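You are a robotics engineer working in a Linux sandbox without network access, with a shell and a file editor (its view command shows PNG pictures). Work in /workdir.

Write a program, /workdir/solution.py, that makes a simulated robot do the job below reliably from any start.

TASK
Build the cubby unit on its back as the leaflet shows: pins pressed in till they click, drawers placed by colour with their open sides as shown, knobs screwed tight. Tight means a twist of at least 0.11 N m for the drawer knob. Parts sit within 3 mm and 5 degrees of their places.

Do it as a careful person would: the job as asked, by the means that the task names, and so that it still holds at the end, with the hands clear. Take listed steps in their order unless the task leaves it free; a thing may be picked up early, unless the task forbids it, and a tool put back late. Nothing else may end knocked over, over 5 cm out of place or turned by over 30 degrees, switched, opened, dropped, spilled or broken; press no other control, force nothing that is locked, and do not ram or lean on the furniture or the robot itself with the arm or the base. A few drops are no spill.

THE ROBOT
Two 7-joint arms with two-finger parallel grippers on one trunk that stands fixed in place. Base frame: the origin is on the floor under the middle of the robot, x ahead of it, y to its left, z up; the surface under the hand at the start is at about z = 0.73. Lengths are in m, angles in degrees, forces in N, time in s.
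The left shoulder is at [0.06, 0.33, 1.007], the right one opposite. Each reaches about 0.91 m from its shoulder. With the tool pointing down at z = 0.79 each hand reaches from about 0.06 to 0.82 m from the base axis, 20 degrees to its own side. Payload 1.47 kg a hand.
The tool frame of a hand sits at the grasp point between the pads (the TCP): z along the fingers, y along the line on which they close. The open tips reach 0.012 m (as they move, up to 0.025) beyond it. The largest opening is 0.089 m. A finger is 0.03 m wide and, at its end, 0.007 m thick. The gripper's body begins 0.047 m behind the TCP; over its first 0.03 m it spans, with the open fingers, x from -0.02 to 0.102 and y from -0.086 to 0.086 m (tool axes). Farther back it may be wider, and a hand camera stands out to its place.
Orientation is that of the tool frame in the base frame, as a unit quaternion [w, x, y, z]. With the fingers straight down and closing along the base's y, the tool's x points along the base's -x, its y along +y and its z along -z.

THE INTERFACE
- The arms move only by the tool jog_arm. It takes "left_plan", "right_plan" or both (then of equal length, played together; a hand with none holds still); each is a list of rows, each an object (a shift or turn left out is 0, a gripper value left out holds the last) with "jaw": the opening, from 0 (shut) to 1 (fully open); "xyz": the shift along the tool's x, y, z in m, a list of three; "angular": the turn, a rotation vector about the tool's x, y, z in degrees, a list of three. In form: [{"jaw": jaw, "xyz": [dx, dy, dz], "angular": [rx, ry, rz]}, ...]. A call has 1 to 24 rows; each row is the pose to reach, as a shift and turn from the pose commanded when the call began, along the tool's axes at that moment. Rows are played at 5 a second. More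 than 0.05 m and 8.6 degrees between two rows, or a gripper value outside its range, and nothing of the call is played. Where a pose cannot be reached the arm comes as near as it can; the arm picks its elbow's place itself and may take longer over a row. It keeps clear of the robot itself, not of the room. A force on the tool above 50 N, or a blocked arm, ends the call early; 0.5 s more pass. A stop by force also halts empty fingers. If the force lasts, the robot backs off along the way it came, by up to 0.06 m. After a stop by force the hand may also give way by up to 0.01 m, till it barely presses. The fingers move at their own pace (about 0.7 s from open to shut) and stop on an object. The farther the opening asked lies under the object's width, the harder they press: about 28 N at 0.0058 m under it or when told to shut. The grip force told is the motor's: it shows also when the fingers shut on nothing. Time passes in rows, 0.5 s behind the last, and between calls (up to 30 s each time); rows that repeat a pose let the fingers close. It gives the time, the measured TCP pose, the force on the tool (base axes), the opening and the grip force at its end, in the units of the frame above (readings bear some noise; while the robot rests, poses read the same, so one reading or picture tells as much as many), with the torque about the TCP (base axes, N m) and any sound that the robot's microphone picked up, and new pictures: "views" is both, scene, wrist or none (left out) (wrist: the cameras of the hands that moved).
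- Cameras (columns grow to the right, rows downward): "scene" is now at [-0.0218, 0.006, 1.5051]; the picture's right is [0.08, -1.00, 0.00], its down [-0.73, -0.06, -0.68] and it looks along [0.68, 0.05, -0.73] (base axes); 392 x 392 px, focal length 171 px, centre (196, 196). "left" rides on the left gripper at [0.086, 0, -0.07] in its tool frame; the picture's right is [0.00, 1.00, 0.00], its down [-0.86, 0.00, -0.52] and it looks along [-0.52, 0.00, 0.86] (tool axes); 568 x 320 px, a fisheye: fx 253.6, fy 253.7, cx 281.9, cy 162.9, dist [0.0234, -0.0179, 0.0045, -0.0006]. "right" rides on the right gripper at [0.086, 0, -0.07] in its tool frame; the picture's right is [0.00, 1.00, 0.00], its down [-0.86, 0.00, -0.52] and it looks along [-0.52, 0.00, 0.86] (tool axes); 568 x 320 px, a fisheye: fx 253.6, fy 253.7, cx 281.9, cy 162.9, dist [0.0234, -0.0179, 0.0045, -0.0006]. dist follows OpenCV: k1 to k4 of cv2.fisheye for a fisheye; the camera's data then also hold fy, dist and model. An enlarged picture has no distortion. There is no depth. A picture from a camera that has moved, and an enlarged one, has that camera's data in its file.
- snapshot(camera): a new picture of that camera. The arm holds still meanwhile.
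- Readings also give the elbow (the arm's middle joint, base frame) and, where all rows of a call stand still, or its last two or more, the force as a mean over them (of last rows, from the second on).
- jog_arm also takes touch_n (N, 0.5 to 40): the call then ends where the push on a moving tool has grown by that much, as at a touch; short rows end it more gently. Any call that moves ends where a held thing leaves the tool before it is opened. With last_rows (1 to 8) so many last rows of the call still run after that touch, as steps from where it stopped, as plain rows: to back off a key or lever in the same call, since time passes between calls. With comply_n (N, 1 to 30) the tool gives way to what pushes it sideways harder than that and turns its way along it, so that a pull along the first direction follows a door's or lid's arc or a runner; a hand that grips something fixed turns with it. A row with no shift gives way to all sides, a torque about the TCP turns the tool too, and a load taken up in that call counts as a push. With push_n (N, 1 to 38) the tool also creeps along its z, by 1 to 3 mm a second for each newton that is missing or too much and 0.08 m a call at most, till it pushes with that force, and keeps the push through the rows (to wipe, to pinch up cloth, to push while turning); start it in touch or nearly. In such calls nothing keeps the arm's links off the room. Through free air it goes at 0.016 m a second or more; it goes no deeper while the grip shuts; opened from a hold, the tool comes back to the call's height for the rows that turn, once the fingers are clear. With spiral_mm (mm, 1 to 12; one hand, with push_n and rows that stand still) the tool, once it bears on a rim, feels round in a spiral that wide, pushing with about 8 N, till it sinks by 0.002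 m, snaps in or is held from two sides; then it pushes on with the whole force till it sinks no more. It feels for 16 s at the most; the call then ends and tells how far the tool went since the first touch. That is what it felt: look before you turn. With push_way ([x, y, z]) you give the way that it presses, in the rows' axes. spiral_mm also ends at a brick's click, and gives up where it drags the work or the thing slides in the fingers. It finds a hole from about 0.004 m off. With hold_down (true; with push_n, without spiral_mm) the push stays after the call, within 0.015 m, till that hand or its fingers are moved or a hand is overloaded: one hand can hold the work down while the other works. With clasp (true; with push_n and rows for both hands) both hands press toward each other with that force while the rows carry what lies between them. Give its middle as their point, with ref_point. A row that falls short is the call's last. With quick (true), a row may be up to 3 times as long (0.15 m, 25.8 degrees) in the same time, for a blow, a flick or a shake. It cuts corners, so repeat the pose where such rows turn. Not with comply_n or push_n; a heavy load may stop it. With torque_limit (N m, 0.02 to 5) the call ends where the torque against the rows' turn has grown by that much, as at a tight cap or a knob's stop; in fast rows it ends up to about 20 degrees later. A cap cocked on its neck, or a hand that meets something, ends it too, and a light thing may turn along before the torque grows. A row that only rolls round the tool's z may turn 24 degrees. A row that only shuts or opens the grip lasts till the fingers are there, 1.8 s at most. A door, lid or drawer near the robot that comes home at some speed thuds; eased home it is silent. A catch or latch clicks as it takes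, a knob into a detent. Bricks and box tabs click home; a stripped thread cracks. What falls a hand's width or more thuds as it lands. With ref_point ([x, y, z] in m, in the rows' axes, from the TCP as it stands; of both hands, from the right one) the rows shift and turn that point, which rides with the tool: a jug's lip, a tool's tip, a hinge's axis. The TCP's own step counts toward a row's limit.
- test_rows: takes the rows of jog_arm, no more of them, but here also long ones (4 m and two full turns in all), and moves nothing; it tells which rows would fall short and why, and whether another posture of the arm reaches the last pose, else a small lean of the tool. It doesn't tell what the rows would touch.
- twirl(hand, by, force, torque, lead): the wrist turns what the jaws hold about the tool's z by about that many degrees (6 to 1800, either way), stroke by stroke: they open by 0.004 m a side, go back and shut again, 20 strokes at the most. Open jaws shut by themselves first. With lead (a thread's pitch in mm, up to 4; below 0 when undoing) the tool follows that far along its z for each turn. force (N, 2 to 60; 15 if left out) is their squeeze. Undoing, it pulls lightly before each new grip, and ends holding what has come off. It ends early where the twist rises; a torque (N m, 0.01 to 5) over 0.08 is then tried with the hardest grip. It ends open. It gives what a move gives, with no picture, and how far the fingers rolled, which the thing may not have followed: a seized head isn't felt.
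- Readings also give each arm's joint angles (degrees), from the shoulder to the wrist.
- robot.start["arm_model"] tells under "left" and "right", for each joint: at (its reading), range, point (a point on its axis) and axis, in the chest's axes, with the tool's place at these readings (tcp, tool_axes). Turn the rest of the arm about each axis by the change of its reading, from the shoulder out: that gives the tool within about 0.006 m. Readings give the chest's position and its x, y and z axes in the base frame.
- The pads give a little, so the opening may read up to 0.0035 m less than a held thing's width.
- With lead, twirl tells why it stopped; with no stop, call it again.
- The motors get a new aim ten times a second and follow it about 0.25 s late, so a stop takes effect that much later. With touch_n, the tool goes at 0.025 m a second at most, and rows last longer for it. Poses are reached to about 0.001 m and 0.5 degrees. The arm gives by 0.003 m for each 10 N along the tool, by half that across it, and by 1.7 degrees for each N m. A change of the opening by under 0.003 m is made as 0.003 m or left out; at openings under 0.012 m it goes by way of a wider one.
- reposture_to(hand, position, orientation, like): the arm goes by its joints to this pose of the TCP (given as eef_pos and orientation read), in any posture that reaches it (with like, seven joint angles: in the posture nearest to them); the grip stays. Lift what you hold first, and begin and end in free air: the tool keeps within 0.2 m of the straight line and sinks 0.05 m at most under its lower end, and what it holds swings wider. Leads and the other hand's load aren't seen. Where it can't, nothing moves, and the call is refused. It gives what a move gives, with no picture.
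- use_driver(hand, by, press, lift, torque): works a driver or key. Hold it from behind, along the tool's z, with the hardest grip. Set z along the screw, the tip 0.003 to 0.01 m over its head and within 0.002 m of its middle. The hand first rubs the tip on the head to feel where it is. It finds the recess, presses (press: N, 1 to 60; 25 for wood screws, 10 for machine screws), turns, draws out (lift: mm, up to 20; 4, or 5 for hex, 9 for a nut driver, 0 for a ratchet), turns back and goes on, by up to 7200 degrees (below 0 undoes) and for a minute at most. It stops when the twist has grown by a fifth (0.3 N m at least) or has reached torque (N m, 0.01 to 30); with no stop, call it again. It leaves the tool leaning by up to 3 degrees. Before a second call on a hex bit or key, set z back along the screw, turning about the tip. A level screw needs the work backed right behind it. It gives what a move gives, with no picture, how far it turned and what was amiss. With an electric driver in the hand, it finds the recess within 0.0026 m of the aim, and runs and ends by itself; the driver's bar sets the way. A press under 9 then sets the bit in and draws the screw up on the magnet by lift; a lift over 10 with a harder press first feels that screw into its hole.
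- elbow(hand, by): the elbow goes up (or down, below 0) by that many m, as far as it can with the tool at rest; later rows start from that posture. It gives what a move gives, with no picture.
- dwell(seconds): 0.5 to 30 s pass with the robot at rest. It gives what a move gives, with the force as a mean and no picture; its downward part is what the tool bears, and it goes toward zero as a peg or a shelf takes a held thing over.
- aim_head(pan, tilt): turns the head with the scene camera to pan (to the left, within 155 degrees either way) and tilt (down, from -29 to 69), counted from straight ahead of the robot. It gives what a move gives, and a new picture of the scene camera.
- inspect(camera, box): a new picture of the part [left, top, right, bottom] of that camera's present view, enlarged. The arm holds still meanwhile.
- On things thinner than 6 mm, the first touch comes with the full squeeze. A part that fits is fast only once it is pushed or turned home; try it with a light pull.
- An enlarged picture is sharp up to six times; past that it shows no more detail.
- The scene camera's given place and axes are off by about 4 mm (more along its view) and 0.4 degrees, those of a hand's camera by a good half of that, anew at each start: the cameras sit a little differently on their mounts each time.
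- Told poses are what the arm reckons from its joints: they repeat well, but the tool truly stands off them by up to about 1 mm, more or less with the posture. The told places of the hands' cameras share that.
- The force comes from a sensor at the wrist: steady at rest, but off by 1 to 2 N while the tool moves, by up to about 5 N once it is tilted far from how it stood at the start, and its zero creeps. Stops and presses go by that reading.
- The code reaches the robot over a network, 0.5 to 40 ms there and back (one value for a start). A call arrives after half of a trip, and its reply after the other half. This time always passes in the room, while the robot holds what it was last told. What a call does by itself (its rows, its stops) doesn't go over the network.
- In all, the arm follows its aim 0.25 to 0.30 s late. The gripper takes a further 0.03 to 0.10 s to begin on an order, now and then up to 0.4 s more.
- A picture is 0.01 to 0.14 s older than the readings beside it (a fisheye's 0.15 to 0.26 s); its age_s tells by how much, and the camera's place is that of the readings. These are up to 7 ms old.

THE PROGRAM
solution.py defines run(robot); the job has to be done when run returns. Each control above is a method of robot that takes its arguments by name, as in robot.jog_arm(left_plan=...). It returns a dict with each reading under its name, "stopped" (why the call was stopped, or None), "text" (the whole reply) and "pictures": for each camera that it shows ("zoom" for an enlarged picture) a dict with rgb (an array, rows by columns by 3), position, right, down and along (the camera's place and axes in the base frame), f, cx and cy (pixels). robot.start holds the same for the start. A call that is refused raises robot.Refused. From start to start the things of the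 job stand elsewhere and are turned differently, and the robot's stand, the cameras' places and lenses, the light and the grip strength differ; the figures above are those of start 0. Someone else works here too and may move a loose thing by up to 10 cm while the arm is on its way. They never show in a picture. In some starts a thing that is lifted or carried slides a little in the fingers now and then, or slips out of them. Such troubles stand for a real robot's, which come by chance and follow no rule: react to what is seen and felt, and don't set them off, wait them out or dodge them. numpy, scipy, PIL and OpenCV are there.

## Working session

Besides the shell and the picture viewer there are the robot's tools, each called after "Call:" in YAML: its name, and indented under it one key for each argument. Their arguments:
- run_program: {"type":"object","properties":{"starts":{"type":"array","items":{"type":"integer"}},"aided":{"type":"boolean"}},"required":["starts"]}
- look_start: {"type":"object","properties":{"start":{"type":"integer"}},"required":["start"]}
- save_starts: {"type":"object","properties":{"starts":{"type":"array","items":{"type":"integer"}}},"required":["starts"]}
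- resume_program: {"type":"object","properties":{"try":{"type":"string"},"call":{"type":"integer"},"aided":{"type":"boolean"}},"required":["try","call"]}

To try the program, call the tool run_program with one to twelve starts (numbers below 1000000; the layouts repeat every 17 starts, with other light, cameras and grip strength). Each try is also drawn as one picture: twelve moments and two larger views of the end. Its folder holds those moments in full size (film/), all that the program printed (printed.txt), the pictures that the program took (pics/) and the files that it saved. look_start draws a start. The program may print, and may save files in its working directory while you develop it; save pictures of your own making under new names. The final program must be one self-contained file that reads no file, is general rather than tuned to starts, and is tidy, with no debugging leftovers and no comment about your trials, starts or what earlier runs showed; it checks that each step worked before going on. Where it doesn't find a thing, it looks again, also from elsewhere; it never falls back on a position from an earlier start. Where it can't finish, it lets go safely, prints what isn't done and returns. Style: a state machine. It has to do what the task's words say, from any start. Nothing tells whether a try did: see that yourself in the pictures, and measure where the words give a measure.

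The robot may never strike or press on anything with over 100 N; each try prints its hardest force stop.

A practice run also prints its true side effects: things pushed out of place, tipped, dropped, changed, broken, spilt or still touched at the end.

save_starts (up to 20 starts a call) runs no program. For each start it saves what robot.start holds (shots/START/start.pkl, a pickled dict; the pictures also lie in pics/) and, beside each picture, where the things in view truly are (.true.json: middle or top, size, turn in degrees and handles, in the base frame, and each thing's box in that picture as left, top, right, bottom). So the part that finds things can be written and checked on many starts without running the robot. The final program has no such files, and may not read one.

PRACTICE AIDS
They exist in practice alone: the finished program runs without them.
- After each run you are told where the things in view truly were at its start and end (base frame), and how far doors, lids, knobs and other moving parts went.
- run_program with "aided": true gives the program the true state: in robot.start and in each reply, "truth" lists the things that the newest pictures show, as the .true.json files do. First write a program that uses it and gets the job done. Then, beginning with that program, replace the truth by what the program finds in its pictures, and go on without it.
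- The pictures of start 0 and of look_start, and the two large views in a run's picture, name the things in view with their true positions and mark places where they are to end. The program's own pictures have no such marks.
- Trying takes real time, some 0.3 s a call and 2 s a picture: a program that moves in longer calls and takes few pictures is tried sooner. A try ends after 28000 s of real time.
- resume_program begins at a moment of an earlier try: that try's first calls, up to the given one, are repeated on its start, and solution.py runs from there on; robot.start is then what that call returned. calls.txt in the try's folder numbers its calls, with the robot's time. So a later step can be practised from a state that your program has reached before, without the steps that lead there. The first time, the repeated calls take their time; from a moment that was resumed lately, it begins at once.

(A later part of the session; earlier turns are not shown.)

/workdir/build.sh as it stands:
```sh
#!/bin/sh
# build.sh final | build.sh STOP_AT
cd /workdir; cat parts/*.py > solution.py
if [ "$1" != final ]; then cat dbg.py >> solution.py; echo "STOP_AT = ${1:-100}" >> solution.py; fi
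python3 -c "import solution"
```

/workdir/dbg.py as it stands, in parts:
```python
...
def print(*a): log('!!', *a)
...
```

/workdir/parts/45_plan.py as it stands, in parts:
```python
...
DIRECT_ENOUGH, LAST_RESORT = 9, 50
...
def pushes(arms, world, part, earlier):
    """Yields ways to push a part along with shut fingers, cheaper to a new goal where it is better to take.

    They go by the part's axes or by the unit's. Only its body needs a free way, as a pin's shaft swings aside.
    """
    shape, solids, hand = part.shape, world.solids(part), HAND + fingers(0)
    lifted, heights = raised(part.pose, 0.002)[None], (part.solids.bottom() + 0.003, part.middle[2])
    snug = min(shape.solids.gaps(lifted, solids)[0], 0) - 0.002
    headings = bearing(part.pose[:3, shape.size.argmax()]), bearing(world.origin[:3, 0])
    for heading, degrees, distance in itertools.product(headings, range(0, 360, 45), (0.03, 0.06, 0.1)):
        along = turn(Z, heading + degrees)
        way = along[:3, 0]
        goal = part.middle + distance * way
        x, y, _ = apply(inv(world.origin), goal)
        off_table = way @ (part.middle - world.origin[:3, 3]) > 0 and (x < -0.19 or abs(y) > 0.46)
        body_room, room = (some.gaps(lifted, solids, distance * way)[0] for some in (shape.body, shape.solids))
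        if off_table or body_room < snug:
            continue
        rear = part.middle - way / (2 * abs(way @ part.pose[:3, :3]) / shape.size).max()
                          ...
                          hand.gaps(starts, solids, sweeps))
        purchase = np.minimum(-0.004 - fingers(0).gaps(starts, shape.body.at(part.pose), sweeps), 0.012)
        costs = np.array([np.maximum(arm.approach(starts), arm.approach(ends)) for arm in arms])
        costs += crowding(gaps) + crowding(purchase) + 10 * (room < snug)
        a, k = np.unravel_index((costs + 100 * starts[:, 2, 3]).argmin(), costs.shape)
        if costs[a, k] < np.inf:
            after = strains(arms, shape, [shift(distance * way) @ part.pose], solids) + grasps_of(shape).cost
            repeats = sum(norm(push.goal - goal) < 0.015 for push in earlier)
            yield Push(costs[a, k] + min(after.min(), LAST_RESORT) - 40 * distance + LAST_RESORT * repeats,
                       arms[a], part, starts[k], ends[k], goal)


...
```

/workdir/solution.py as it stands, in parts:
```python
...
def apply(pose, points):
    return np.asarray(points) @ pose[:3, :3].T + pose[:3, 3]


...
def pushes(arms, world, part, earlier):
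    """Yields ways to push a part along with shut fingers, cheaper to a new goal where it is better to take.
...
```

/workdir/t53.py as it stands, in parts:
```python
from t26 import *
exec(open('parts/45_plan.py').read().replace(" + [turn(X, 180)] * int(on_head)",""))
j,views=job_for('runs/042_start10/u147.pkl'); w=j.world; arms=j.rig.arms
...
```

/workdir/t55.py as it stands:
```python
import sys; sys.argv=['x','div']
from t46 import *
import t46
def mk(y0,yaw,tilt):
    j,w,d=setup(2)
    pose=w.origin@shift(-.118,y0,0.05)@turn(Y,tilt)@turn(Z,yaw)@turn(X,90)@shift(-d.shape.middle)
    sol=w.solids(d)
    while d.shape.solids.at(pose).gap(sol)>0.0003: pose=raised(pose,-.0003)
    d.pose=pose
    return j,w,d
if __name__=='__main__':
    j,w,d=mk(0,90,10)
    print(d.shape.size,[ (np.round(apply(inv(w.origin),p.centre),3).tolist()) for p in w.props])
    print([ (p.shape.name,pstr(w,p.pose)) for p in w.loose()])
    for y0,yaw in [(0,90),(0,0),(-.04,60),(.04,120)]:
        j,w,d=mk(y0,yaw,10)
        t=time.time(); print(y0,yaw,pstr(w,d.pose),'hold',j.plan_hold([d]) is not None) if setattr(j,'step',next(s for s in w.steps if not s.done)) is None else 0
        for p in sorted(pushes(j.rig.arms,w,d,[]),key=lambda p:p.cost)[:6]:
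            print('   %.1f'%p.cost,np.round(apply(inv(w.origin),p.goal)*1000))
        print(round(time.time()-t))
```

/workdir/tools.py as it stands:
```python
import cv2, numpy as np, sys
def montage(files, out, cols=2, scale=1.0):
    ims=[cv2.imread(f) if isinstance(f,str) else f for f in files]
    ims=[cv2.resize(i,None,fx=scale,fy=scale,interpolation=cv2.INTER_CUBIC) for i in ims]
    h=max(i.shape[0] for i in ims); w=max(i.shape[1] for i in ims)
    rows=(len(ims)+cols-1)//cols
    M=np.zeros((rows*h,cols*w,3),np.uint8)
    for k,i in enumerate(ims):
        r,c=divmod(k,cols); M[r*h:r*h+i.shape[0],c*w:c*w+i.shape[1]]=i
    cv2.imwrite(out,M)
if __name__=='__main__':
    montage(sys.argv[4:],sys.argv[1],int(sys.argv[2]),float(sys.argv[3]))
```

View /workdir/runs/044_start123/film.png

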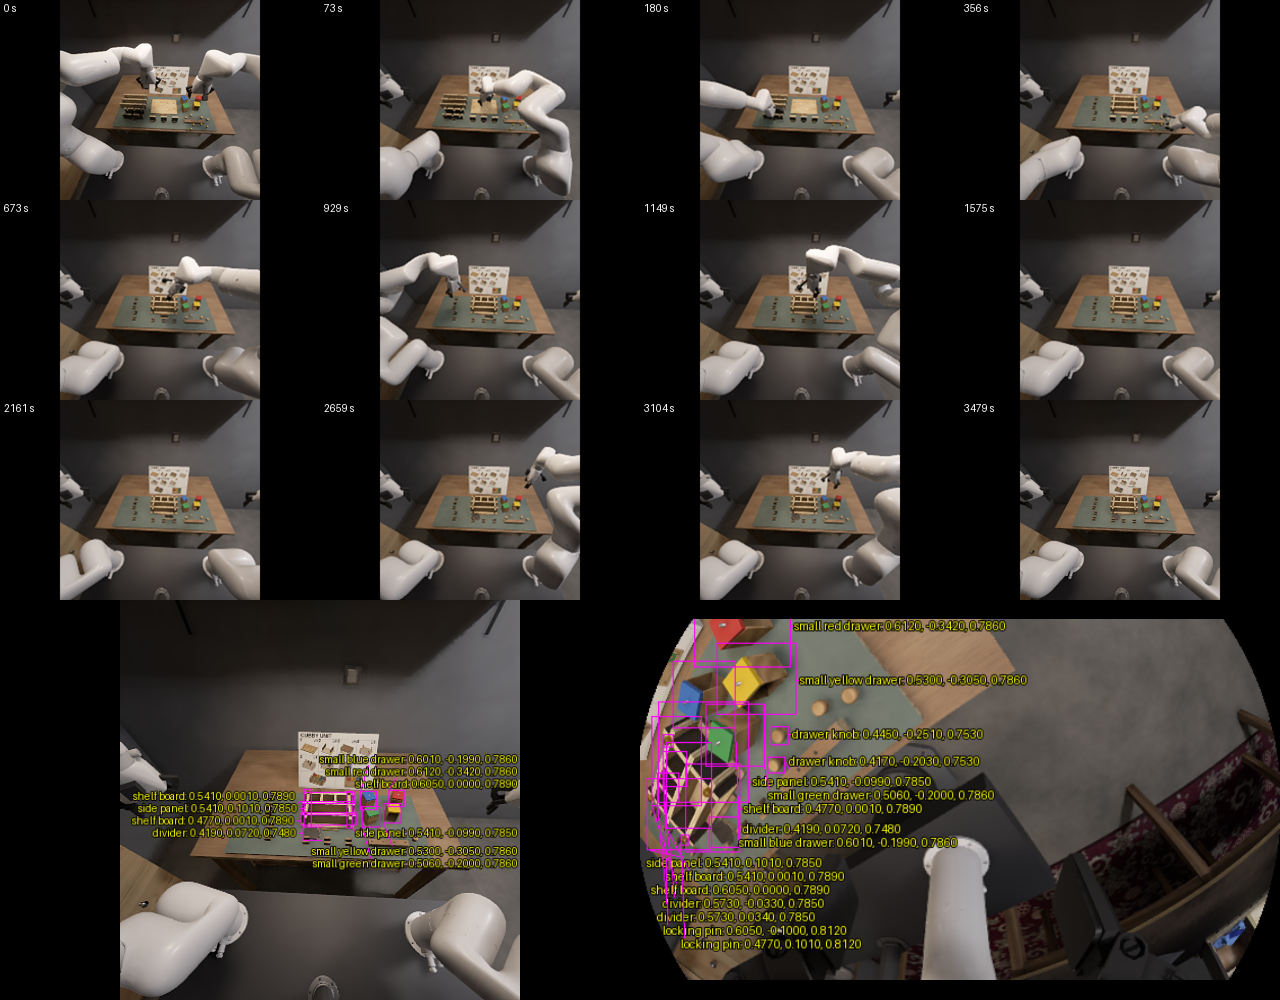

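```bash
cd /workdir && grep -n "" runs/044_start123/calls.txt | sed -n '1500,1530p' | cut -c1-250; wc -l runs/044_start123/calls.txt; sed -n 400,470p parts/50_job.py
```

```text
1500:1500 2185.0 s jog_arm
1501:1501 2187.7 s reposture_to
1502:1502 2187.7 s test_rows
1503:1503 2191.4 s jog_arm
1504:1504 2191.5 s inspect
1505:1505 2191.5 s test_rows
1506:1506 2195.3 s jog_arm
1507:1507 2195.3 s inspect
1508:1508 2195.3 s test_rows
1509:1509 2198.1 s jog_arm
1510:1510 2198.1 s inspect
1511:1511 2199.2 s test_rows
1512:1512 2203.8 s jog_arm
1513:1513 2205.6 s jog_arm
1514:1514 2205.6 s inspect
1515:1515 2205.6 s test_rows
1516:1516 2209.4 s jog_arm
1517:1517 2209.4 s inspect
1518:1518 2209.4 s test_rows
1519:1519 2213.2 s jog_arm
1520:1520 2213.2 s inspect
1521:1521 2213.3 s test_rows
1522:1522 2216.1 s jog_arm
1523:1523 2216.1 s inspect
1524:1524 2217.6 s test_rows
1525:1525 2222.1 s jog_arm
1526:1526 2223.7 s jog_arm
1527:1527 2223.7 s inspect
1528:1528 2224.7 s jog_arm
1529:1529 2228.0 s reposture_to
1530:1530 2228.0 s test_rows
2390 runs/044_start123/calls.txt
            raise Trouble(f'the {part.shape.name} did not come free')
        arm.move(raised(arm.aim, 0.075), settle=1)
        return State.ROUTE

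    def route(self):
        """Finds the held part's next leg; after many setbacks it is set aside."""
        self.check_hold()
        a, n = self.rig.arms.index(self.hold.arm), self.nearest_grasp()
        if self.routes is None or self.routes.legs[a][n].cost > 3 * DIRECT_ENOUGH:
            step = self.step if self.setbacks < SETBACKS else None
            self.routes = Routes(self.rig.arms, self.world, step, self.hold.part)
            entry = np.full_like(self.routes.costs(), np.inf)
            entry[a, n] = 0
            self.routes.best(entry)
        self.leg, self.routes = self.routes.legs[a][n], None
        if self.leg.kind is None:
            raise Trouble(f'there is no way on for the {self.hold.part.shape.name}')
        return self.leg.kind

    def carry(self, height):
        """Brings the held part to a height over the goal of its leg."""
        tool = self.leg.goal @ self.hold.grasp
        self.travel(self.hold.arm, raised(tool, height), onward=[tool])
        self.check_hold()

    def line_up(self, goal):
        """Sets the held part squarely at a pose nearby, its foot first, and tells how far aside or askew it was."""
        arm, part, grasp = self.hold
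        if part.shape.is_round:
            goal = frame(goal[:3, 3], part.pose[:3, 1], goal[:3, 2])
        error = apart(raised(part.pose, goal[2, 3] - part.pose[2, 3]), goal)
        if error > 0.04:
            raise Trouble(f'the {part.shape.name} is held otherwise than planned')
        foot = -part.shape.size[2] * Z
        arm.move(shift((apply(goal, foot) - apply(part.pose, foot)) * [1, 1, 0]) @ arm.aim, goal @ grasp, settle=1)
        self.check_hold()
        return error

    def set_down(self):
        """Sets the part on the mat, for a better grasp."""
        arm, part, _ = self.hold
        self.carry(HOVER)
        self.measure_hold(self.close_look(part, arm, None))
        self.line_up(raised(self.leg.goal, 0.012))
        arm.feel(raised(arm.aim, -0.018), 4, step=0.003)
        part.pose = arm.pose @ inv(self.hold.grasp)
        self.withdraw(arm, self.width + SPREAD)
        level = levelled(part.shape, part.pose, self.world.levels)
        if level is None or self.setbacks >= SETBACKS:
            return self.search_again(part, part.middle)
        part.pose, part.slack = level, sliding(part.shape)
        part.orient([], None, may_flip=False)
        self.step.set_down.append(part)
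        return State.CHOOSE

    def hand_over(self):
        """Passes the part to the other hand in the air."""
        giver, part, _ = self.hold
        taker, grasps = self.rig.other(giver), grasps_of(part.shape)
        grasp, width = grasps.tool[self.leg.grasp], grasps.width[self.leg.grasp]
        self.carry(0)
        if self.measure_hold(self.close_look(part, giver, None)):
            return State.ROUTE
        tool = part.pose @ grasp
        self.go(taker, tool @ shift(0, 0, -STANDOFF - 0.02), width + SPREAD, onward=[tool])
        self.world.confirm(part, self.close_look(part, taker, giver), axes=giver.pose)
        self.descend(taker, part.pose @ grasp, free=0.05)
        taker.jaws(0)
        if abs(taker.opening - width) > 0.0045:
            taker.jaws(width + SPREAD)
            taker.move(taker.aim @ shift(0, 0, -STANDOFF))
```

```bash
cd /workdir && python3 - <<'EOF'
import re
p='parts/45_plan.py'; s=open(p).read()
def sub(a,b):
    global s
    assert s.count(a)==1,a
    s=s.replace(a,b)
sub("""    They go by the part's axes or by the unit's. Only its body needs a free way, as a pin's shaft swings aside.
""","""    They go by the part's axes or by the unit's. Only its body needs a free way, as a pin's shaft swings aside.
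    The more pushes have not helped, the more a long one is worth.
""")
sub("""    for heading, degrees, distance in itertools.product(headings, range(0, 360, 45), (0.03, 0.06, 0.1)):
""","""    distances, worth = [0.03, 0.06, 0.1] + [0.16] * (len(earlier) > 2), 40 * max(len(earlier) - 1, 1)
    for heading, degrees, distance in itertools.product(headings, range(0, 360, 45), distances):
""")
sub("- 40 * distance + LAST_RESORT * repeats","- worth * distance + LAST_RESORT * repeats")
open(p,'w').write(s)
EOF
grep -n "PATIENCE" parts/*.py; grep -n "def search_again" -A22 parts/50_job.py; grep -n "def feel" -A22 parts/20_rig.py
```

```text
parts/50_job.py:28:PATIENCE, SETBACKS = 16, 4
parts/50_job.py:62:                state = State.RECOVER if self.troubles[self.step] < PATIENCE else State.FINISH
parts/50_job.py:330:        if step.goes > 2 * PATIENCE:
221:    def search_again(self, part, hint):
222-        """Has a loose part looked for anew, and after many setbacks all of its kind."""
223-        for other in self.world.loose():
224-            if other is part or other.shape is part.shape and self.setbacks >= SETBACKS:
225-                self.world.forget(other)
226-        self.hold, self.hint, self.setbacks = None, hint, 0
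227-        return State.SURVEY
228-
229-    def nearest_grasp(self):
230-        grasps = grasps_of(self.hold.part.shape)
231-        return (apart(self.hold.grasp, grasps.tool) + (grasps.width != self.width)).argmin()
232-
233-    def grips(self):
234-        return abs(self.hold.arm.opening - self.width) < 0.0045
235-
236-    # ------------------------------------------------------------ states
237-
238-    def find_kit(self):
239-        """Finds the back panel from the head."""
240-        for arm in self.rig.arms:
241-            self.park(arm)
242-        if self.troubles[None]:
243-            self.eyes.turn_head((0, 25, -25)[self.troubles[None] % 3])
214:    def feel(self, goal, force, step=0.005):
215-        """Creeps to the goal and stops at a touch."""
216-        return self.play(self.path([goal], step=step), touch_n=force)
217-
218-    def jaws(self, opening):
219-        return self.play([self.aim], opening)
220-
221-    def twirl(self, **options):
222-        reply = self.rig.call('twirl', hand=self.side, **options)
223-        self.aim = self.pose
224-        return reply
```

```bash
cd /workdir && sed -i 's/if step.goes > 2 \* PATIENCE:/if step.goes > 3 * PATIENCE:/' parts/50_job.py && sed -n 150,216p parts/20_rig.py && ./build.sh 100 && (timeout 280 python3 t46.py div "range(0,16)"; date)
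```

```text
                rows.append(shift(start + share * (end - start)) @ turn(lean(last) + share * (lean(goal) - lean(last)))
                            @ turn(Z, heading + share * swing + 180) @ FINGERS_DOWN)
            last, roll = goal, next_roll
        return rows

    def plan(self, poses, opening=None):
        """The rows for these poses, as far as they stay within three quarters of a turn."""
        rows, last = [], np.zeros(3)
        for step in inv(self.aim) @ np.array(poses):
            last = min((rotvec(step) - whole * unit(rotvec(step)) for whole in (0, 360)),
                       key=lambda angles: norm(angles - last))
            if norm(last) > 270:
                break
            rows.append({'xyz': step[:3, 3].tolist(), 'angular': last.tolist()})
            if opening is not None:
                rows[-1]['jaw'] = float(np.clip(opening / FULL_OPENING, 0, 1))
        return {f'{self.side}_plan': rows}

    def play(self, poses, opening=None, **options):
        """Plays rows until they end or a stop comes, and gives the last reply."""
        while True:
            batch, poses = poses[:20], poses[20:]
            reply = self.rig.call('jog_arm', **self.plan(batch, opening), **options)
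            if "on the row's line" in (reply['stopped'] or ''):
                way = unit(batch[-1][:3, 3] - self.aim[:3, 3])
                self.aim = shift(way * (way @ (self.pose[:3, 3] - self.aim[:3, 3]))) @ self.aim
            else:
                self.aim = self.pose if reply['stopped'] else batch[-1]
            if reply['stopped'] or not poses:
                return reply

    def shortfall(self, goals):
        """The first pose on the way through these goals that the arm would not get to, if any."""
        poses = self.path(goals, step=0.3, degrees=45)[:17]
        found = re.search(r'fall short: row (\d+)', self.rig.call('test_rows', **self.plan(poses))['text'])
        return poses[int(found[1]) - 1] if found else None

    def move(self, *goals, opening=None, settle=0):
        """Goes through the goals in free air, with a beat at each corner, and learns how far its aim is off."""
        way = [pose for goal in goals[:-1] for pose in (goal, goal)] + [goals[-1]] * (1 + settle)
        for _ in range(2):
            distance = apart(self.aim, goals[-1])
            reply = self.play(self.path(way), opening)
            lag, way = inv(goals[-1]) @ self.pose, [goals[-1]] * 2
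            if reply['stopped']:
                raise Trouble(f'the {self.side} hand was stopped: {reply["stopped"]}')
            share = min(0.35 + 3 * distance + 150 * norm(lag[:3, 3]), 0.9)
            self.aim = goals[-1] @ shift(share * lag[:3, 3]) @ turn(rotvec(lag), 0.5 * share)
            if norm(lag[:3, 3]) < 0.004:
                return
        self.mishaps.append(goals[-1])
        raise OutOfReach(f'the {self.side} hand fell short')

    def reposture(self, goal):
        """Goes to a pose high up, with the elbow on top if there is a way to that."""
        quaternion = np.roll(Rotation.from_matrix(goal[:3, :3]).as_quat(), 1)
        like = np.array([-self.outward * self.outreach(goal), 0, 0, 110, 0, 70, self.roll_sense * self.roll_for(goal)])
        where = {'hand': self.side, 'position': goal[:3, 3].tolist(), 'orientation': quaternion.tolist()}
        try:
            self.rig.call('reposture_to', **where, like=like.tolist())
        except Trouble:
            self.rig.call('reposture_to', **where)
        self.aim = self.pose

    def feel(self, goal, force, step=0.005):
        """Creeps to the goal and stops at a touch."""
        return self.play(self.path([goal], step=step), touch_n=force)
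2 [  3.2 177.7  -6. ] y-81 t90.0 T p105 OK 19
7 [ 40.8 180.4  -6. ] y-81 t90.0 T p105 OK 19
14 direct; 16 of 16 []
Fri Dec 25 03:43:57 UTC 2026
```

```bash
cd /workdir && cat > t56.py <<'EOF'
from t55 import *
for y0,yaw in [(0,0),(-.04,60)]:
    j,w,d=mk(y0,yaw,10); E=[]
    for k in range(5):
        t=time.time(); ps=sorted(pushes(j.rig.arms,w,d,E),key=lambda p:p.cost); E.append(ps[0])
        print(k,['%.1f %s'%(p.cost,np.round(apply(inv(w.origin),p.goal)*1000)) for p in ps[:3]],round(time.time()-t),flush=True)
EOF
timeout 200 python3 t56.py; ./build.sh final; awk 'length>120' solution.py; diff solution.py cand_0220.py; python3 -m pyflakes solution.py 2>&1 | head
```

```text
0 ['6.7 [-118.  100.   10.]', '6.7 [-118.  100.   10.]', '47.7 [-118. -100.   10.]'] 7
1 ['47.7 [-118. -100.   10.]', '47.7 [-118. -100.   10.]', '48.9 [-118.  -60.   10.]'] 7
2 ['48.9 [-118.  -60.   10.]', '48.9 [-118.  -60.   10.]', '48.9 [-118.   60.   10.]'] 7
3 ['-9.9 [-118.  160.   10.]', '-9.9 [-118.  160.   10.]', '8.0 [-118. -160.   10.]'] 8
4 ['1.6 [-118. -160.   10.]', '1.6 [-118. -160.   10.]', '33.7 [-118.  160.   10.]'] 8
0 ['-0.3 [-118.   60.   13.]', '0.5 [-143.   57.   13.]', '1.2 [-133.   18.   13.]'] 7
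1 ['0.5 [-143.   57.   13.]', '1.2 [-133.   18.   13.]', '1.4 [-118.   20.   13.]'] 7
2 ['1.2 [-133.   18.   13.]', '1.4 [-118.   20.   13.]', '1.4 [-148.  -92.   13.]'] 7
3 ['-10.2 [-158.  115.   13.]', '-1.0 [-118.   20.   13.]', '-1.0 [-148.  -92.   13.]'] 7
4 ['-3.4 [-118.   20.   13.]', '-3.4 [-148.  -92.   13.]', '-2.5 [-160.  -82.   13.]'] 6
1404d1403
<     The more pushes have not helped, the more a long one is worth.
1410,1411c1409
<     distances, worth = [0.03, 0.06, 0.1] + [0.16] * (len(earlier) > 2), 40 * max(len(earlier) - 1, 1)
<     for heading, degrees, distance in itertools.product(headings, range(0, 360, 45), distances):
---
>     for heading, degrees, distance in itertools.product(headings, range(0, 360, 45), (0.03, 0.06, 0.1)):
1433c1431
<             yield Push(costs[a, k] + min(after.min(), LAST_RESORT) - worth * distance + LAST_RESORT * repeats,
---
>             yield Push(costs[a, k] + min(after.min(), LAST_RESORT) - 40 * distance + LAST_RESORT * repeats,
1465c1463
<         """Poses in which the part may be set down: upright, or lying if it is not upright now; a pin as it stands.
---
>         """Poses in which the part may be set down: upright, or lying if it is not upright now.
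1470c1468
<         attitudes = [np.eye(4)] if self.shape is not PIN else [turn(X, 180)] * int(on_head)
---
>         attitudes = [np.eye(4)] * (self.shape is not PIN)
1484c1482
<         """Adds legs to free spots; one that leaves a pin on its head or has no known way on is the last resort."""
---
>         """Adds legs to free spots; one from which no way on is known is the last resort."""
1491d1488
<                 onward = np.maximum(onward, LAST_RESORT * (rests[:, 2, 2] < -0.85))
1853c1850
<         if step.goes > 3 * PATIENCE:
---
>         if step.goes > 2 * PATIENCE:
python3.13: No module named pyflakes
```

```bash
cd /workdir && cp solution.py cand_0345.py
```

```text
(no output)
```

Call:
run_program:
  starts: [132,133,134,135,136,137,138,139,140,141]

```text
start 132: the program ran to its end; ended at 1579 s after 705 calls; force stops 0; side effects: none; picture: runs/045_start132/film.png
truly, at the start (base frame, m): side panel middle [0.44, 0.22, 0.781], turned 0.0 degrees; side panel middle [0.5, 0.22, 0.781], turned 0.0 degrees; shelf board middle [0.56, 0.25, 0.777], turned -90.0 degrees; shelf board middle [0.62, 0.25, 0.777], turned -90.0 degrees; shelf board middle [0.68, 0.25, 0.777], turned -90.0 degrees; divider middle [0.43, 0.045, 0.781], turned 0.0 degrees; divider middle [0.43, -0.05, 0.781], turned 0.0 degrees; divider middle [0.43, -0.145, 0.781], turned 0.0 degrees; small red drawer middle [0.655, -0.372, 0.786], turned 7.0 degrees; small yellow drawer middle [0.58, -0.355, 0.786], turned -95.0 degrees; small blue drawer middle [0.691, -0.259, 0.786], turned 119.0 degrees; small green drawer middle [0.58, -0.265, 0.786], turned -82.0 degrees; drawer knob middle [0.508, -0.216, 0.753], turned -75.0 degrees; locking pin middle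 [0.446, -0.212, 0.766], turned 99.0 degrees; drawer knob middle [0.516, -0.303, 0.753], turned 0.0 degrees; locking pin middle [0.364, -0.273, 0.766], turned -1.0 degrees
truly, at the end (base frame, m): side panel middle [0.589, -0.15, 0.785], turned -90.0 degrees; side panel middle [0.59, 0.05, 0.785], turned -90.0 degrees; shelf board middle [0.654, -0.05, 0.789], turned 90.0 degrees; shelf board middle [0.526, -0.05, 0.789], turned -90.0 degrees; shelf board middle [0.59, -0.05, 0.789], turned 90.0 degrees; divider middle [0.557, -0.083, 0.785], turned -90.0 degrees; divider middle [0.622, -0.017, 0.785], turned -90.0 degrees; divider middle [0.622, -0.084, 0.785], turned -89.0 degrees; small red drawer middle [0.622, 0.016, 0.798], turned -89.0 degrees; small yellow drawer middle [0.622, -0.051, 0.798], turned -89.0 degrees; small blue drawer middle [0.622, -0.118, 0.798], turned -90.0 degrees; small green drawer middle [0.557, -0.117, 0.798], turned -90.0 degrees; drawer knob middle [0.622, 0.016, 0.845], turned -11.0 degrees; locking pin middle [0.525, -0.15, 0.812], turned 99.0 degrees; drawer knob middle [0.622, -0.051, 0.845], turned 5.0 degrees; locking pin middle [0.653, -0.151, 0.812], turned 88.0 degrees
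PICK: the right hand was stopped: stopped in row 2 (right hand): the held thing left the tool; the commanded pose is now the measured one
The cubby unit is built.

start 133: the program ran to its end; ended at 1533 s after 685 calls; force stops 0; side effects: none; picture: runs/045_start133/film.png
truly, at the start (base frame, m): side panel middle [0.44, 0.22, 0.781], turned 0.0 degrees; side panel middle [0.5, 0.22, 0.781], turned 0.0 degrees; shelf board middle [0.56, 0.25, 0.777], turned -90.0 degrees; shelf board middle [0.62, 0.25, 0.777], turned -90.0 degrees; shelf board middle [0.68, 0.25, 0.777], turned -90.0 degrees; divider middle [0.43, 0.045, 0.781], turned 0.0 degrees; divider middle [0.43, -0.05, 0.781], turned 0.0 degrees; divider middle [0.43, -0.145, 0.781], turned 0.0 degrees; small red drawer middle [0.784, -0.398, 0.756], turned -28.0 degrees; small yellow drawer middle [0.564, -0.345, 0.786], turned -130.0 degrees; small blue drawer middle [0.656, -0.257, 0.786], turned -127.0 degrees; small green drawer middle [0.577, -0.234, 0.786], turned 4.0 degrees; drawer knob middle [0.462, -0.255, 0.753], turned 58.0 degrees; locking pin middle [0.397, -0.214, 0.766], turned -99.0 degrees; drawer knob middle [0.495, -0.301, 0.753], turned -90.0 degrees; locking pin middle [0.383, -0.3, 0.766], turned 2.0 degrees
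truly, at the end (base frame, m): side panel middle [0.59, -0.149, 0.785], turned -90.0 degrees; side panel middle [0.59, 0.051, 0.785], turned -90.0 degrees; shelf board middle [0.655, -0.049, 0.789], turned -90.0 degrees; shelf board middle [0.59, -0.049, 0.789], turned 90.0 degrees; shelf board middle [0.526, -0.049, 0.789], turned -90.0 degrees; divider middle [0.622, -0.016, 0.785], turned -91.0 degrees; divider middle [0.558, -0.082, 0.785], turned -90.0 degrees; divider middle [0.622, -0.083, 0.785], turned -91.0 degrees; small red drawer middle [0.622, 0.017, 0.798], turned -89.0 degrees; small yellow drawer middle [0.622, -0.049, 0.798], turned -90.0 degrees; small blue drawer middle [0.622, -0.116, 0.798], turned -90.0 degrees; small green drawer middle [0.558, -0.115, 0.798], turned -89.0 degrees; drawer knob middle [0.622, 0.017, 0.845], turned 60.0 degrees; locking pin middle [0.526, 0.051, 0.812], turned -70.0 degrees; drawer knob middle [0.622, -0.116, 0.845], turned -90.0 degrees; locking pin middle [0.654, -0.149, 0.812], turned 32.0 degrees
The cubby unit is built.

start 134: the program ran to its end; ended at 1489 s after 684 calls; force stops 0; side effects: none; picture: runs/045_start134/film.png
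truly, at the start (base frame, m): side panel middle [0.44, 0.22, 0.781], turned 0.0 degrees; side panel middle [0.5, 0.22, 0.781], turned 0.0 degrees; shelf board middle [0.56, 0.25, 0.777], turned -90.0 degrees; shelf board middle [0.62, 0.25, 0.777], turned -90.0 degrees; shelf board middle [0.68, 0.25, 0.777], turned -90.0 degrees; divider middle [0.43, 0.045, 0.781], turned 0.0 degrees; divider middle [0.43, -0.05, 0.781], turned 0.0 degrees; divider middle [0.43, -0.145, 0.781], turned 0.0 degrees; small red drawer middle [0.716, -0.364, 0.786], turned 179.0 degrees; small yellow drawer middle [0.59, -0.397, 0.786], turned 14.0 degrees; small blue drawer middle [0.678, -0.251, 0.786], turned -2.0 degrees; small green drawer middle [0.558, -0.255, 0.786], turned 102.0 degrees; drawer knob middle [0.495, -0.245, 0.753], turned -90.0 degrees; locking pin middle [0.385, -0.233, 0.766], turned -46.0 degrees; drawer knob middle [0.495, -0.301, 0.753], turned -90.0 degrees; locking pin middle [0.378, -0.294, 0.766], turned -54.0 degrees
truly, at the end (base frame, m): side panel middle [0.591, 0.051, 0.785], turned 90.0 degrees; side panel middle [0.59, -0.15, 0.785], turned -90.0 degrees; shelf board middle [0.655, -0.05, 0.789], turned 90.0 degrees; shelf board middle [0.59, -0.05, 0.789], turned -90.0 degrees; shelf board middle [0.526, -0.05, 0.789], turned 90.0 degrees; divider middle [0.622, -0.083, 0.785], turned -90.0 degrees; divider middle [0.558, -0.083, 0.785], turned -90.0 degrees; divider middle [0.623, -0.017, 0.785], turned -90.0 degrees; small red drawer middle [0.622, 0.017, 0.798], turned -90.0 degrees; small yellow drawer middle [0.623, -0.05, 0.798], turned -90.0 degrees; small blue drawer middle [0.622, -0.117, 0.798], turned -89.0 degrees; small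 green drawer middle [0.558, -0.117, 0.798], turned -91.0 degrees; drawer knob middle [0.622, 0.017, 0.845], turned 90.0 degrees; locking pin middle [0.655, 0.05, 0.812], turned 14.0 degrees; drawer knob middle [0.623, -0.05, 0.845], turned -89.0 degrees; locking pin middle [0.654, -0.15, 0.812], turned 6.0 degrees
The cubby unit is built.

start 135: the program ran to its end; ended at 1516 s after 727 calls; force stops 0; side effects: none; picture: runs/045_start135/film.png
truly, at the start (base frame, m): side panel middle [0.44, 0.32, 0.781], turned 0.0 degrees; side panel middle [0.5, 0.32, 0.781], turned 0.0 degrees; shelf board middle [0.56, 0.35, 0.777], turned -90.0 degrees; shelf board middle [0.62, 0.35, 0.777], turned -90.0 degrees; shelf board middle [0.68, 0.35, 0.777], turned -90.0 degrees; divider middle [0.43, 0.145, 0.781], turned 0.0 degrees; divider middle [0.43, 0.05, 0.781], turned 0.0 degrees; divider middle [0.43, -0.045, 0.781], turned 0.0 degrees; small red drawer middle [0.715, -0.285, 0.786], turned 30.0 degrees; small yellow drawer middle [0.576, -0.284, 0.786], turned -34.0 degrees; small blue drawer middle [0.67, -0.165, 0.786], turned -100.0 degrees; small green drawer middle [0.58, -0.165, 0.786], turned -82.0 degrees; drawer knob middle [0.495, -0.145, 0.753], turned -90.0 degrees; locking pin middle [0.397, -0.101, 0.766], turned 69.0 degrees; drawer knob middle [0.495, -0.201, 0.753], turned -90.0 degrees; locking pin middle [0.374, -0.174, 0.766], turned 92.0 degrees
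truly, at the end (base frame, m): side panel middle [0.591, -0.05, 0.785], turned 90.0 degrees; side panel middle [0.591, 0.151, 0.785], turned 90.0 degrees; shelf board middle [0.655, 0.05, 0.789], turned 90.0 degrees; shelf board middle [0.527, 0.051, 0.789], turned 90.0 degrees; shelf board middle [0.59, 0.05, 0.789], turned 90.0 degrees; divider middle [0.623, 0.017, 0.785], turned 90.0 degrees; divider middle [0.558, 0.017, 0.785], turned -90.0 degrees; divider middle [0.623, 0.084, 0.785], turned 89.0 degrees; small red drawer middle [0.622, 0.117, 0.798], turned -91.0 degrees; small yellow drawer middle [0.623, 0.049, 0.798], turned -90.0 degrees; small blue drawer middle [0.623, -0.016, 0.798], turned -91.0 degrees; small green drawer middle [0.558, -0.017, 0.798], turned -90.0 degrees; drawer knob middle [0.622, 0.117, 0.845], turned -88.0 degrees; locking pin middle [0.655, -0.05, 0.812], turned 126.0 degrees; drawer knob middle [0.623, 0.049, 0.845], turned 90.0 degrees; locking pin middle [0.655, 0.151, 0.812], turned 151.0 degrees
The cubby unit is built.

start 136: the program ran to its end; ended at 1801 s after 905 calls; force stops 0; side effects: none; picture: runs/045_start136/film.png
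truly, at the start (base frame, m): side panel middle [0.44, 0.27, 0.781], turned 0.0 degrees; side panel middle [0.5, 0.27, 0.781], turned 0.0 degrees; shelf board middle [0.56, 0.3, 0.777], turned -90.0 degrees; shelf board middle [0.62, 0.3, 0.777], turned -90.0 degrees; shelf board middle [0.68, 0.3, 0.777], turned -90.0 degrees; divider middle [0.43, 0.095, 0.781], turned 0.0 degrees; divider middle [0.43, 0.0, 0.781], turned 0.0 degrees; divider middle [0.43, -0.095, 0.781], turned 0.0 degrees; small red drawer middle [0.805, -0.258, 0.756], turned 91.0 degrees; small yellow drawer middle [0.58, -0.305, 0.786], turned -95.0 degrees; small blue drawer middle [0.627, -0.192, 0.786], turned 92.0 degrees; small green drawer middle [0.553, -0.22, 0.786], turned -68.0 degrees; drawer knob middle [0.495, -0.195, 0.753], turned -90.0 degrees; locking pin middle [0.443, -0.156, 0.766], turned -131.0 degrees; drawer knob middle [0.495, -0.251, 0.753], turned -90.0 degrees; locking pin middle [0.399, -0.24, 0.766], turned -117.0 degrees
truly, at the end (base frame, m): side panel middle [0.59, -0.099, 0.785], turned -90.0 degrees; side panel middle [0.59, 0.101, 0.785], turned 90.0 degrees; shelf board middle [0.589, 0.001, 0.789], turned 90.0 degrees; shelf board middle [0.654, 0.001, 0.789], turned -90.0 degrees; shelf board middle [0.526, 0.001, 0.789], turned -90.0 degrees; divider middle [0.622, -0.033, 0.785], turned -90.0 degrees; divider middle [0.622, 0.034, 0.785], turned 90.0 degrees; divider middle [0.558, -0.032, 0.785], turned -90.0 degrees; small red drawer middle [0.621, 0.068, 0.798], turned -88.0 degrees; small yellow drawer middle [0.622, 0.0, 0.798], turned -90.0 degrees; small blue drawer middle [0.622, -0.066, 0.798], turned -90.0 degrees; small green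 drawer middle [0.557, -0.066, 0.798], turned -89.0 degrees; drawer knob middle [0.557, -0.066, 0.845], turned -120.0 degrees; locking pin middle [0.654, 0.101, 0.812], turned -131.0 degrees; drawer knob middle [0.622, -0.066, 0.845], turned -90.0 degrees; locking pin middle [0.526, 0.101, 0.812], turned -90.0 degrees
PICK: the right hand was stopped: stopped in row 3 (right hand): the held thing left the tool; the commanded pose is now the measured one
PICK: the fingers missed the blue drawer
FIT: the right hand was stopped: stopped in row 9 (right hand): the held thing left the tool; the commanded pose is now the measured one
FIT: the red drawer is held otherwise than planned
The cubby unit is built.

start 137: the program ran to its end; ended at 1482 s after 670 calls; force stops 0; side effects: none; picture: runs/045_start137/film.png
truly, at the start (base frame, m): side panel middle [0.39, 0.22, 0.781], turned 0.0 degrees; side panel middle [0.45, 0.22, 0.781], turned 0.0 degrees; shelf board middle [0.51, 0.25, 0.777], turned -90.0 degrees; shelf board middle [0.57, 0.25, 0.777], turned -90.0 degrees; shelf board middle [0.63, 0.25, 0.777], turned -90.0 degrees; divider middle [0.38, 0.045, 0.781], turned 0.0 degrees; divider middle [0.38, -0.05, 0.781], turned 0.0 degrees; divider middle [0.38, -0.145, 0.781], turned 0.0 degrees; small red drawer middle [0.657, -0.341, 0.786], turned -72.0 degrees; small yellow drawer middle [0.53, -0.355, 0.786], turned -95.0 degrees; small blue drawer middle [0.62, -0.265, 0.786], turned -100.0 degrees; small green drawer middle [0.536, -0.246, 0.786], turned -109.0 degrees; drawer knob middle [0.414, -0.243, 0.753], turned -16.0 degrees; locking pin middle [0.36, -0.233, 0.763], turned 78.0 degrees; drawer knob middle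 [0.409, -0.307, 0.753], turned -5.0 degrees; locking pin middle [0.314, -0.279, 0.766], turned 24.0 degrees
truly, at the end (base frame, m): side panel middle [0.541, -0.149, 0.785], turned -90.0 degrees; side panel middle [0.541, 0.051, 0.785], turned 90.0 degrees; shelf board middle [0.477, -0.049, 0.789], turned -90.0 degrees; shelf board middle [0.605, -0.049, 0.789], turned -90.0 degrees; shelf board middle [0.54, -0.049, 0.789], turned -90.0 degrees; divider middle [0.573, -0.083, 0.785], turned -89.0 degrees; divider middle [0.508, -0.083, 0.785], turned -90.0 degrees; divider middle [0.573, -0.016, 0.785], turned -90.0 degrees; small red drawer middle [0.573, 0.017, 0.798], turned -88.0 degrees; small yellow drawer middle [0.573, -0.05, 0.798], turned -90.0 degrees; small blue drawer middle [0.573, -0.116, 0.798], turned -90.0 degrees; small green drawer middle [0.508, -0.116, 0.798], turned -89.0 degrees; drawer knob middle [0.573, -0.05, 0.845], turned 14.0 degrees; locking pin middle [0.477, -0.149, 0.812], turned 170.0 degrees; drawer knob middle [0.573, 0.017, 0.845], turned 30.0 degrees; locking pin middle [0.605, -0.149, 0.812], turned 113.0 degrees
The cubby unit is built.

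start 138: the program ran to its end; ended at 1661 s after 788 calls; force stops 0; side effects: none; picture: runs/045_start138/film.png
truly, at the start (base frame, m): side panel middle [0.44, 0.27, 0.781], turned 0.0 degrees; side panel middle [0.5, 0.27, 0.781], turned 0.0 degrees; shelf board middle [0.56, 0.3, 0.777], turned -90.0 degrees; shelf board middle [0.62, 0.3, 0.777], turned -90.0 degrees; shelf board middle [0.68, 0.3, 0.777], turned -90.0 degrees; divider middle [0.43, 0.095, 0.781], turned 0.0 degrees; divider middle [0.43, 0.0, 0.781], turned 0.0 degrees; divider middle [0.43, -0.095, 0.781], turned 0.0 degrees; small red drawer middle [0.712, -0.313, 0.786], turned -153.0 degrees; small yellow drawer middle [0.623, -0.355, 0.786], turned -95.0 degrees; small blue drawer middle [0.682, -0.203, 0.786], turned 171.0 degrees; small green drawer middle [0.594, -0.248, 0.786], turned 83.0 degrees; drawer knob middle [0.495, -0.195, 0.753], turned -90.0 degrees; locking pin middle [0.418, -0.159, 0.766], turned -5.0 degrees; drawer knob middle [0.495, -0.251, 0.753], turned -90.0 degrees; locking pin middle [0.455, -0.25, 0.766], turned 37.0 degrees
truly, at the end (base frame, m): side panel middle [0.592, -0.1, 0.785], turned 90.0 degrees; side panel middle [0.591, 0.1, 0.785], turned 90.0 degrees; shelf board middle [0.656, 0.0, 0.789], turned -90.0 degrees; shelf board middle [0.591, 0.0, 0.789], turned -90.0 degrees; shelf board middle [0.527, 0.0, 0.789], turned -90.0 degrees; divider middle [0.623, -0.033, 0.785], turned -90.0 degrees; divider middle [0.623, 0.034, 0.785], turned 90.0 degrees; divider middle [0.559, -0.033, 0.785], turned -90.0 degrees; small red drawer middle [0.623, 0.066, 0.798], turned -89.0 degrees; small yellow drawer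 middle [0.623, 0.0, 0.798], turned -89.0 degrees; small blue drawer middle [0.623, -0.066, 0.798], turned -90.0 degrees; small green drawer middle [0.559, -0.066, 0.798], turned -89.0 degrees; drawer knob middle [0.623, 0.066, 0.845], turned -88.0 degrees; locking pin middle [0.527, 0.1, 0.812], turned -5.0 degrees; drawer knob middle [0.623, 0.0, 0.845], turned -87.0 degrees; locking pin middle [0.528, -0.1, 0.812], turned 37.0 degrees
FIT: the divider is held otherwise than planned
FIT: the divider is held otherwise than planned
The cubby unit is built.

start 139: the program ran to its end; ended at 1570 s after 712 calls; force stops 0; side effects: none; picture: runs/045_start139/film.png
truly, at the start (base frame, m): side panel middle [0.44, 0.22, 0.781], turned 0.0 degrees; side panel middle [0.5, 0.22, 0.781], turned 0.0 degrees; shelf board middle [0.56, 0.25, 0.777], turned -90.0 degrees; shelf board middle [0.62, 0.25, 0.777], turned -90.0 degrees; shelf board middle [0.68, 0.25, 0.777], turned -90.0 degrees; divider middle [0.43, 0.045, 0.781], turned 0.0 degrees; divider middle [0.43, -0.05, 0.781], turned 0.0 degrees; divider middle [0.43, -0.145, 0.781], turned 0.0 degrees; small red drawer middle [0.694, -0.385, 0.786], turned 94.0 degrees; small yellow drawer middle [0.58, -0.355, 0.786], turned -95.0 degrees; small blue drawer middle [0.653, -0.261, 0.786], turned -21.0 degrees; small green drawer middle [0.551, -0.269, 0.786], turned -172.0 degrees; drawer knob middle [0.495, -0.245, 0.753], turned -90.0 degrees; locking pin middle [0.385, -0.165, 0.766], turned 123.0 degrees; drawer knob middle [0.473, -0.302, 0.753], turned 162.0 degrees; locking pin middle [0.396, -0.309, 0.766], turned -47.0 degrees
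truly, at the end (base frame, m): side panel middle [0.591, 0.051, 0.785], turned 90.0 degrees; side panel middle [0.59, -0.149, 0.785], turned -90.0 degrees; shelf board middle [0.655, -0.049, 0.789], turned -90.0 degrees; shelf board middle [0.526, -0.049, 0.789], turned -90.0 degrees; shelf board middle [0.59, -0.049, 0.789], turned 90.0 degrees; divider middle [0.558, -0.082, 0.785], turned -90.0 degrees; divider middle [0.622, -0.016, 0.785], turned -91.0 degrees; divider middle [0.622, -0.082, 0.785], turned -90.0 degrees; small red drawer middle [0.622, 0.017, 0.798], turned -89.0 degrees; small yellow drawer middle [0.622, -0.049, 0.798], turned -89.0 degrees; small blue drawer middle [0.622, -0.116, 0.798], turned -89.0 degrees; small green drawer middle [0.558, -0.116, 0.798], turned -89.0 degrees; drawer knob middle [0.622, 0.017, 0.845], turned -71.0 degrees; locking pin middle [0.655, 0.051, 0.812], turned 153.0 degrees; drawer knob middle [0.622, -0.049, 0.845], turned 104.0 degrees; locking pin middle [0.527, 0.051, 0.812], turned -16.0 degrees
PICK: the fingers missed the blue drawer
The cubby unit is built.

start 140: the program ran to its end; ended at 1506 s after 678 calls; force stops 0; side effects: none; picture: runs/045_start140/film.png
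truly, at the start (base frame, m): side panel middle [0.39, 0.27, 0.781], turned 0.0 degrees; side panel middle [0.45, 0.27, 0.781], turned 0.0 degrees; shelf board middle [0.51, 0.3, 0.777], turned -90.0 degrees; shelf board middle [0.57, 0.3, 0.777], turned -90.0 degrees; shelf board middle [0.63, 0.3, 0.777], turned -90.0 degrees; divider middle [0.38, 0.095, 0.781], turned 0.0 degrees; divider middle [0.38, 0.0, 0.781], turned 0.0 degrees; divider middle [0.38, -0.095, 0.781], turned 0.0 degrees; small red drawer middle [0.612, -0.342, 0.786], turned -13.0 degrees; small yellow drawer middle [0.53, -0.305, 0.786], turned -95.0 degrees; small blue drawer middle [0.601, -0.199, 0.786], turned 20.0 degrees; small green drawer middle [0.506, -0.2, 0.786], turned 110.0 degrees; drawer knob middle [0.417, -0.203, 0.753], turned 107.0 degrees; locking pin middle [0.305, -0.226, 0.754], turned -83.0 degrees; drawer knob middle [0.445, -0.251, 0.753], turned -90.0 degrees; locking pin middle [0.339, -0.248, 0.766], turned 178.0 degrees
truly, at the end (base frame, m): side panel middle [0.54, -0.1, 0.785], turned 90.0 degrees; side panel middle [0.541, 0.1, 0.785], turned 90.0 degrees; shelf board middle [0.605, 0.0, 0.789], turned -90.0 degrees; shelf board middle [0.54, 0.0, 0.789], turned -90.0 degrees; shelf board middle [0.477, 0.0, 0.789], turned 90.0 degrees; divider middle [0.573, -0.034, 0.785], turned 90.0 degrees; divider middle [0.508, -0.033, 0.785], turned 89.0 degrees; divider middle [0.573, 0.033, 0.785], turned -90.0 degrees; small red drawer middle [0.573, 0.067, 0.798], turned -90.0 degrees; small yellow drawer middle [0.573, -0.001, 0.798], turned -90.0 degrees; small blue drawer middle [0.573, -0.067, 0.798], turned -91.0 degrees; small green drawer middle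 [0.508, -0.066, 0.798], turned -90.0 degrees; drawer knob middle [0.573, 0.067, 0.845], turned 47.0 degrees; locking pin middle [0.605, 0.1, 0.812], turned 37.0 degrees; drawer knob middle [0.573, -0.001, 0.845], turned -87.0 degrees; locking pin middle [0.604, -0.1, 0.812], turned -103.0 degrees
The cubby unit is built.

start 141: the program ran to its end; ended at 1485 s after 705 calls; force stops 0; side effects: none; picture: runs/045_start141/film.png
truly, at the start (base frame, m): side panel middle [0.34, 0.32, 0.781], turned 0.0 degrees; side panel middle [0.4, 0.32, 0.781], turned 0.0 degrees; shelf board middle [0.46, 0.35, 0.777], turned -90.0 degrees; shelf board middle [0.52, 0.35, 0.777], turned -90.0 degrees; shelf board middle [0.58, 0.35, 0.777], turned -90.0 degrees; divider middle [0.33, 0.145, 0.781], turned 0.0 degrees; divider middle [0.33, 0.05, 0.781], turned 0.0 degrees; divider middle [0.33, -0.045, 0.781], turned 0.0 degrees; small red drawer middle [0.565, -0.276, 0.786], turned 99.0 degrees; small yellow drawer middle [0.482, -0.265, 0.786], turned -107.0 degrees; small blue drawer middle [0.595, -0.156, 0.786], turned -72.0 degrees; small green drawer middle [0.484, -0.136, 0.786], turned 147.0 degrees; drawer knob middle [0.42, -0.14, 0.753], turned -114.0 degrees; locking pin middle [0.291, -0.162, 0.766], turned 17.0 degrees; drawer knob middle [0.382, -0.196, 0.753], turned 50.0 degrees; locking pin middle [0.33, -0.193, 0.77], turned -90.0 degrees
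truly, at the end (base frame, m): side panel middle [0.49, -0.049, 0.785], turned 90.0 degrees; side panel middle [0.49, 0.151, 0.785], turned 90.0 degrees; shelf board middle [0.49, 0.051, 0.789], turned -90.0 degrees; shelf board middle [0.426, 0.051, 0.789], turned 90.0 degrees; shelf board middle [0.554, 0.051, 0.789], turned -90.0 degrees; divider middle [0.522, 0.084, 0.785], turned 90.0 degrees; divider middle [0.458, 0.017, 0.785], turned 90.0 degrees; divider middle [0.522, 0.017, 0.785], turned 90.0 degrees; small red drawer middle [0.522, 0.117, 0.798], turned -90.0 degrees; small yellow drawer middle [0.522, 0.05, 0.798], turned -89.0 degrees; small blue drawer middle [0.523, -0.016, 0.798], turned -89.0 degrees; small green drawer middle [0.458, -0.016, 0.798], turned -89.0 degrees; drawer knob middle [0.522, 0.05, 0.845], turned 38.0 degrees; locking pin middle [0.554, 0.151, 0.812], turned 17.0 degrees; drawer knob middle [0.523, -0.016, 0.845], turned 111.0 degrees; locking pin middle [0.554, -0.049, 0.812], turned -30.0 degrees
The cubby unit is built.
```

```bash
cd /workdir && cat endm.py && python3 endm.py 045 && cmp solution.py cand_0345.py && cmp solution.py runs/045_start132/solution.py && echo same; cat runs/045_start13[2-9]/printed.txt runs/045_start14*/printed.txt | sort | uniq -c
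```

```text
import sys,glob,cv2,numpy as np
from tools import montage
L=[]
for r in sorted(glob.glob('runs/%s_start*'%sys.argv[1]),key=lambda r:int(r.split('start')[1])):
    f=sorted(glob.glob(r+'/pics/*_zoom.png'),key=lambda f:int(f.split('/')[-1].split('_')[0]))[-3]
    im=cv2.imread(f); h=im.shape[0]; im=cv2.resize(im[h//6:-h//6,h//6:-h//6],(400,400),interpolation=cv2.INTER_AREA)
    cv2.putText(im,r.split('start')[1],(5,20),0,.7,(0,255,255),2); L.append(im)
montage(L,'tmp/a.png',4,1.0)
same
      2 FIT: the divider is held otherwise than planned
      1 FIT: the red drawer is held otherwise than planned
      1 FIT: the right hand was stopped: stopped in row 9 (right hand): the held thing left the tool; the commanded pose is now the measured one
      2 PICK: the fingers missed the blue drawer
      1 PICK: the right hand was stopped: stopped in row 2 (right hand): the held thing left the tool; the commanded pose is now the measured one
      1 PICK: the right hand was stopped: stopped in row 3 (right hand): the held thing left the tool; the commanded pose is now the measured one
     10 The cubby unit is built.
```

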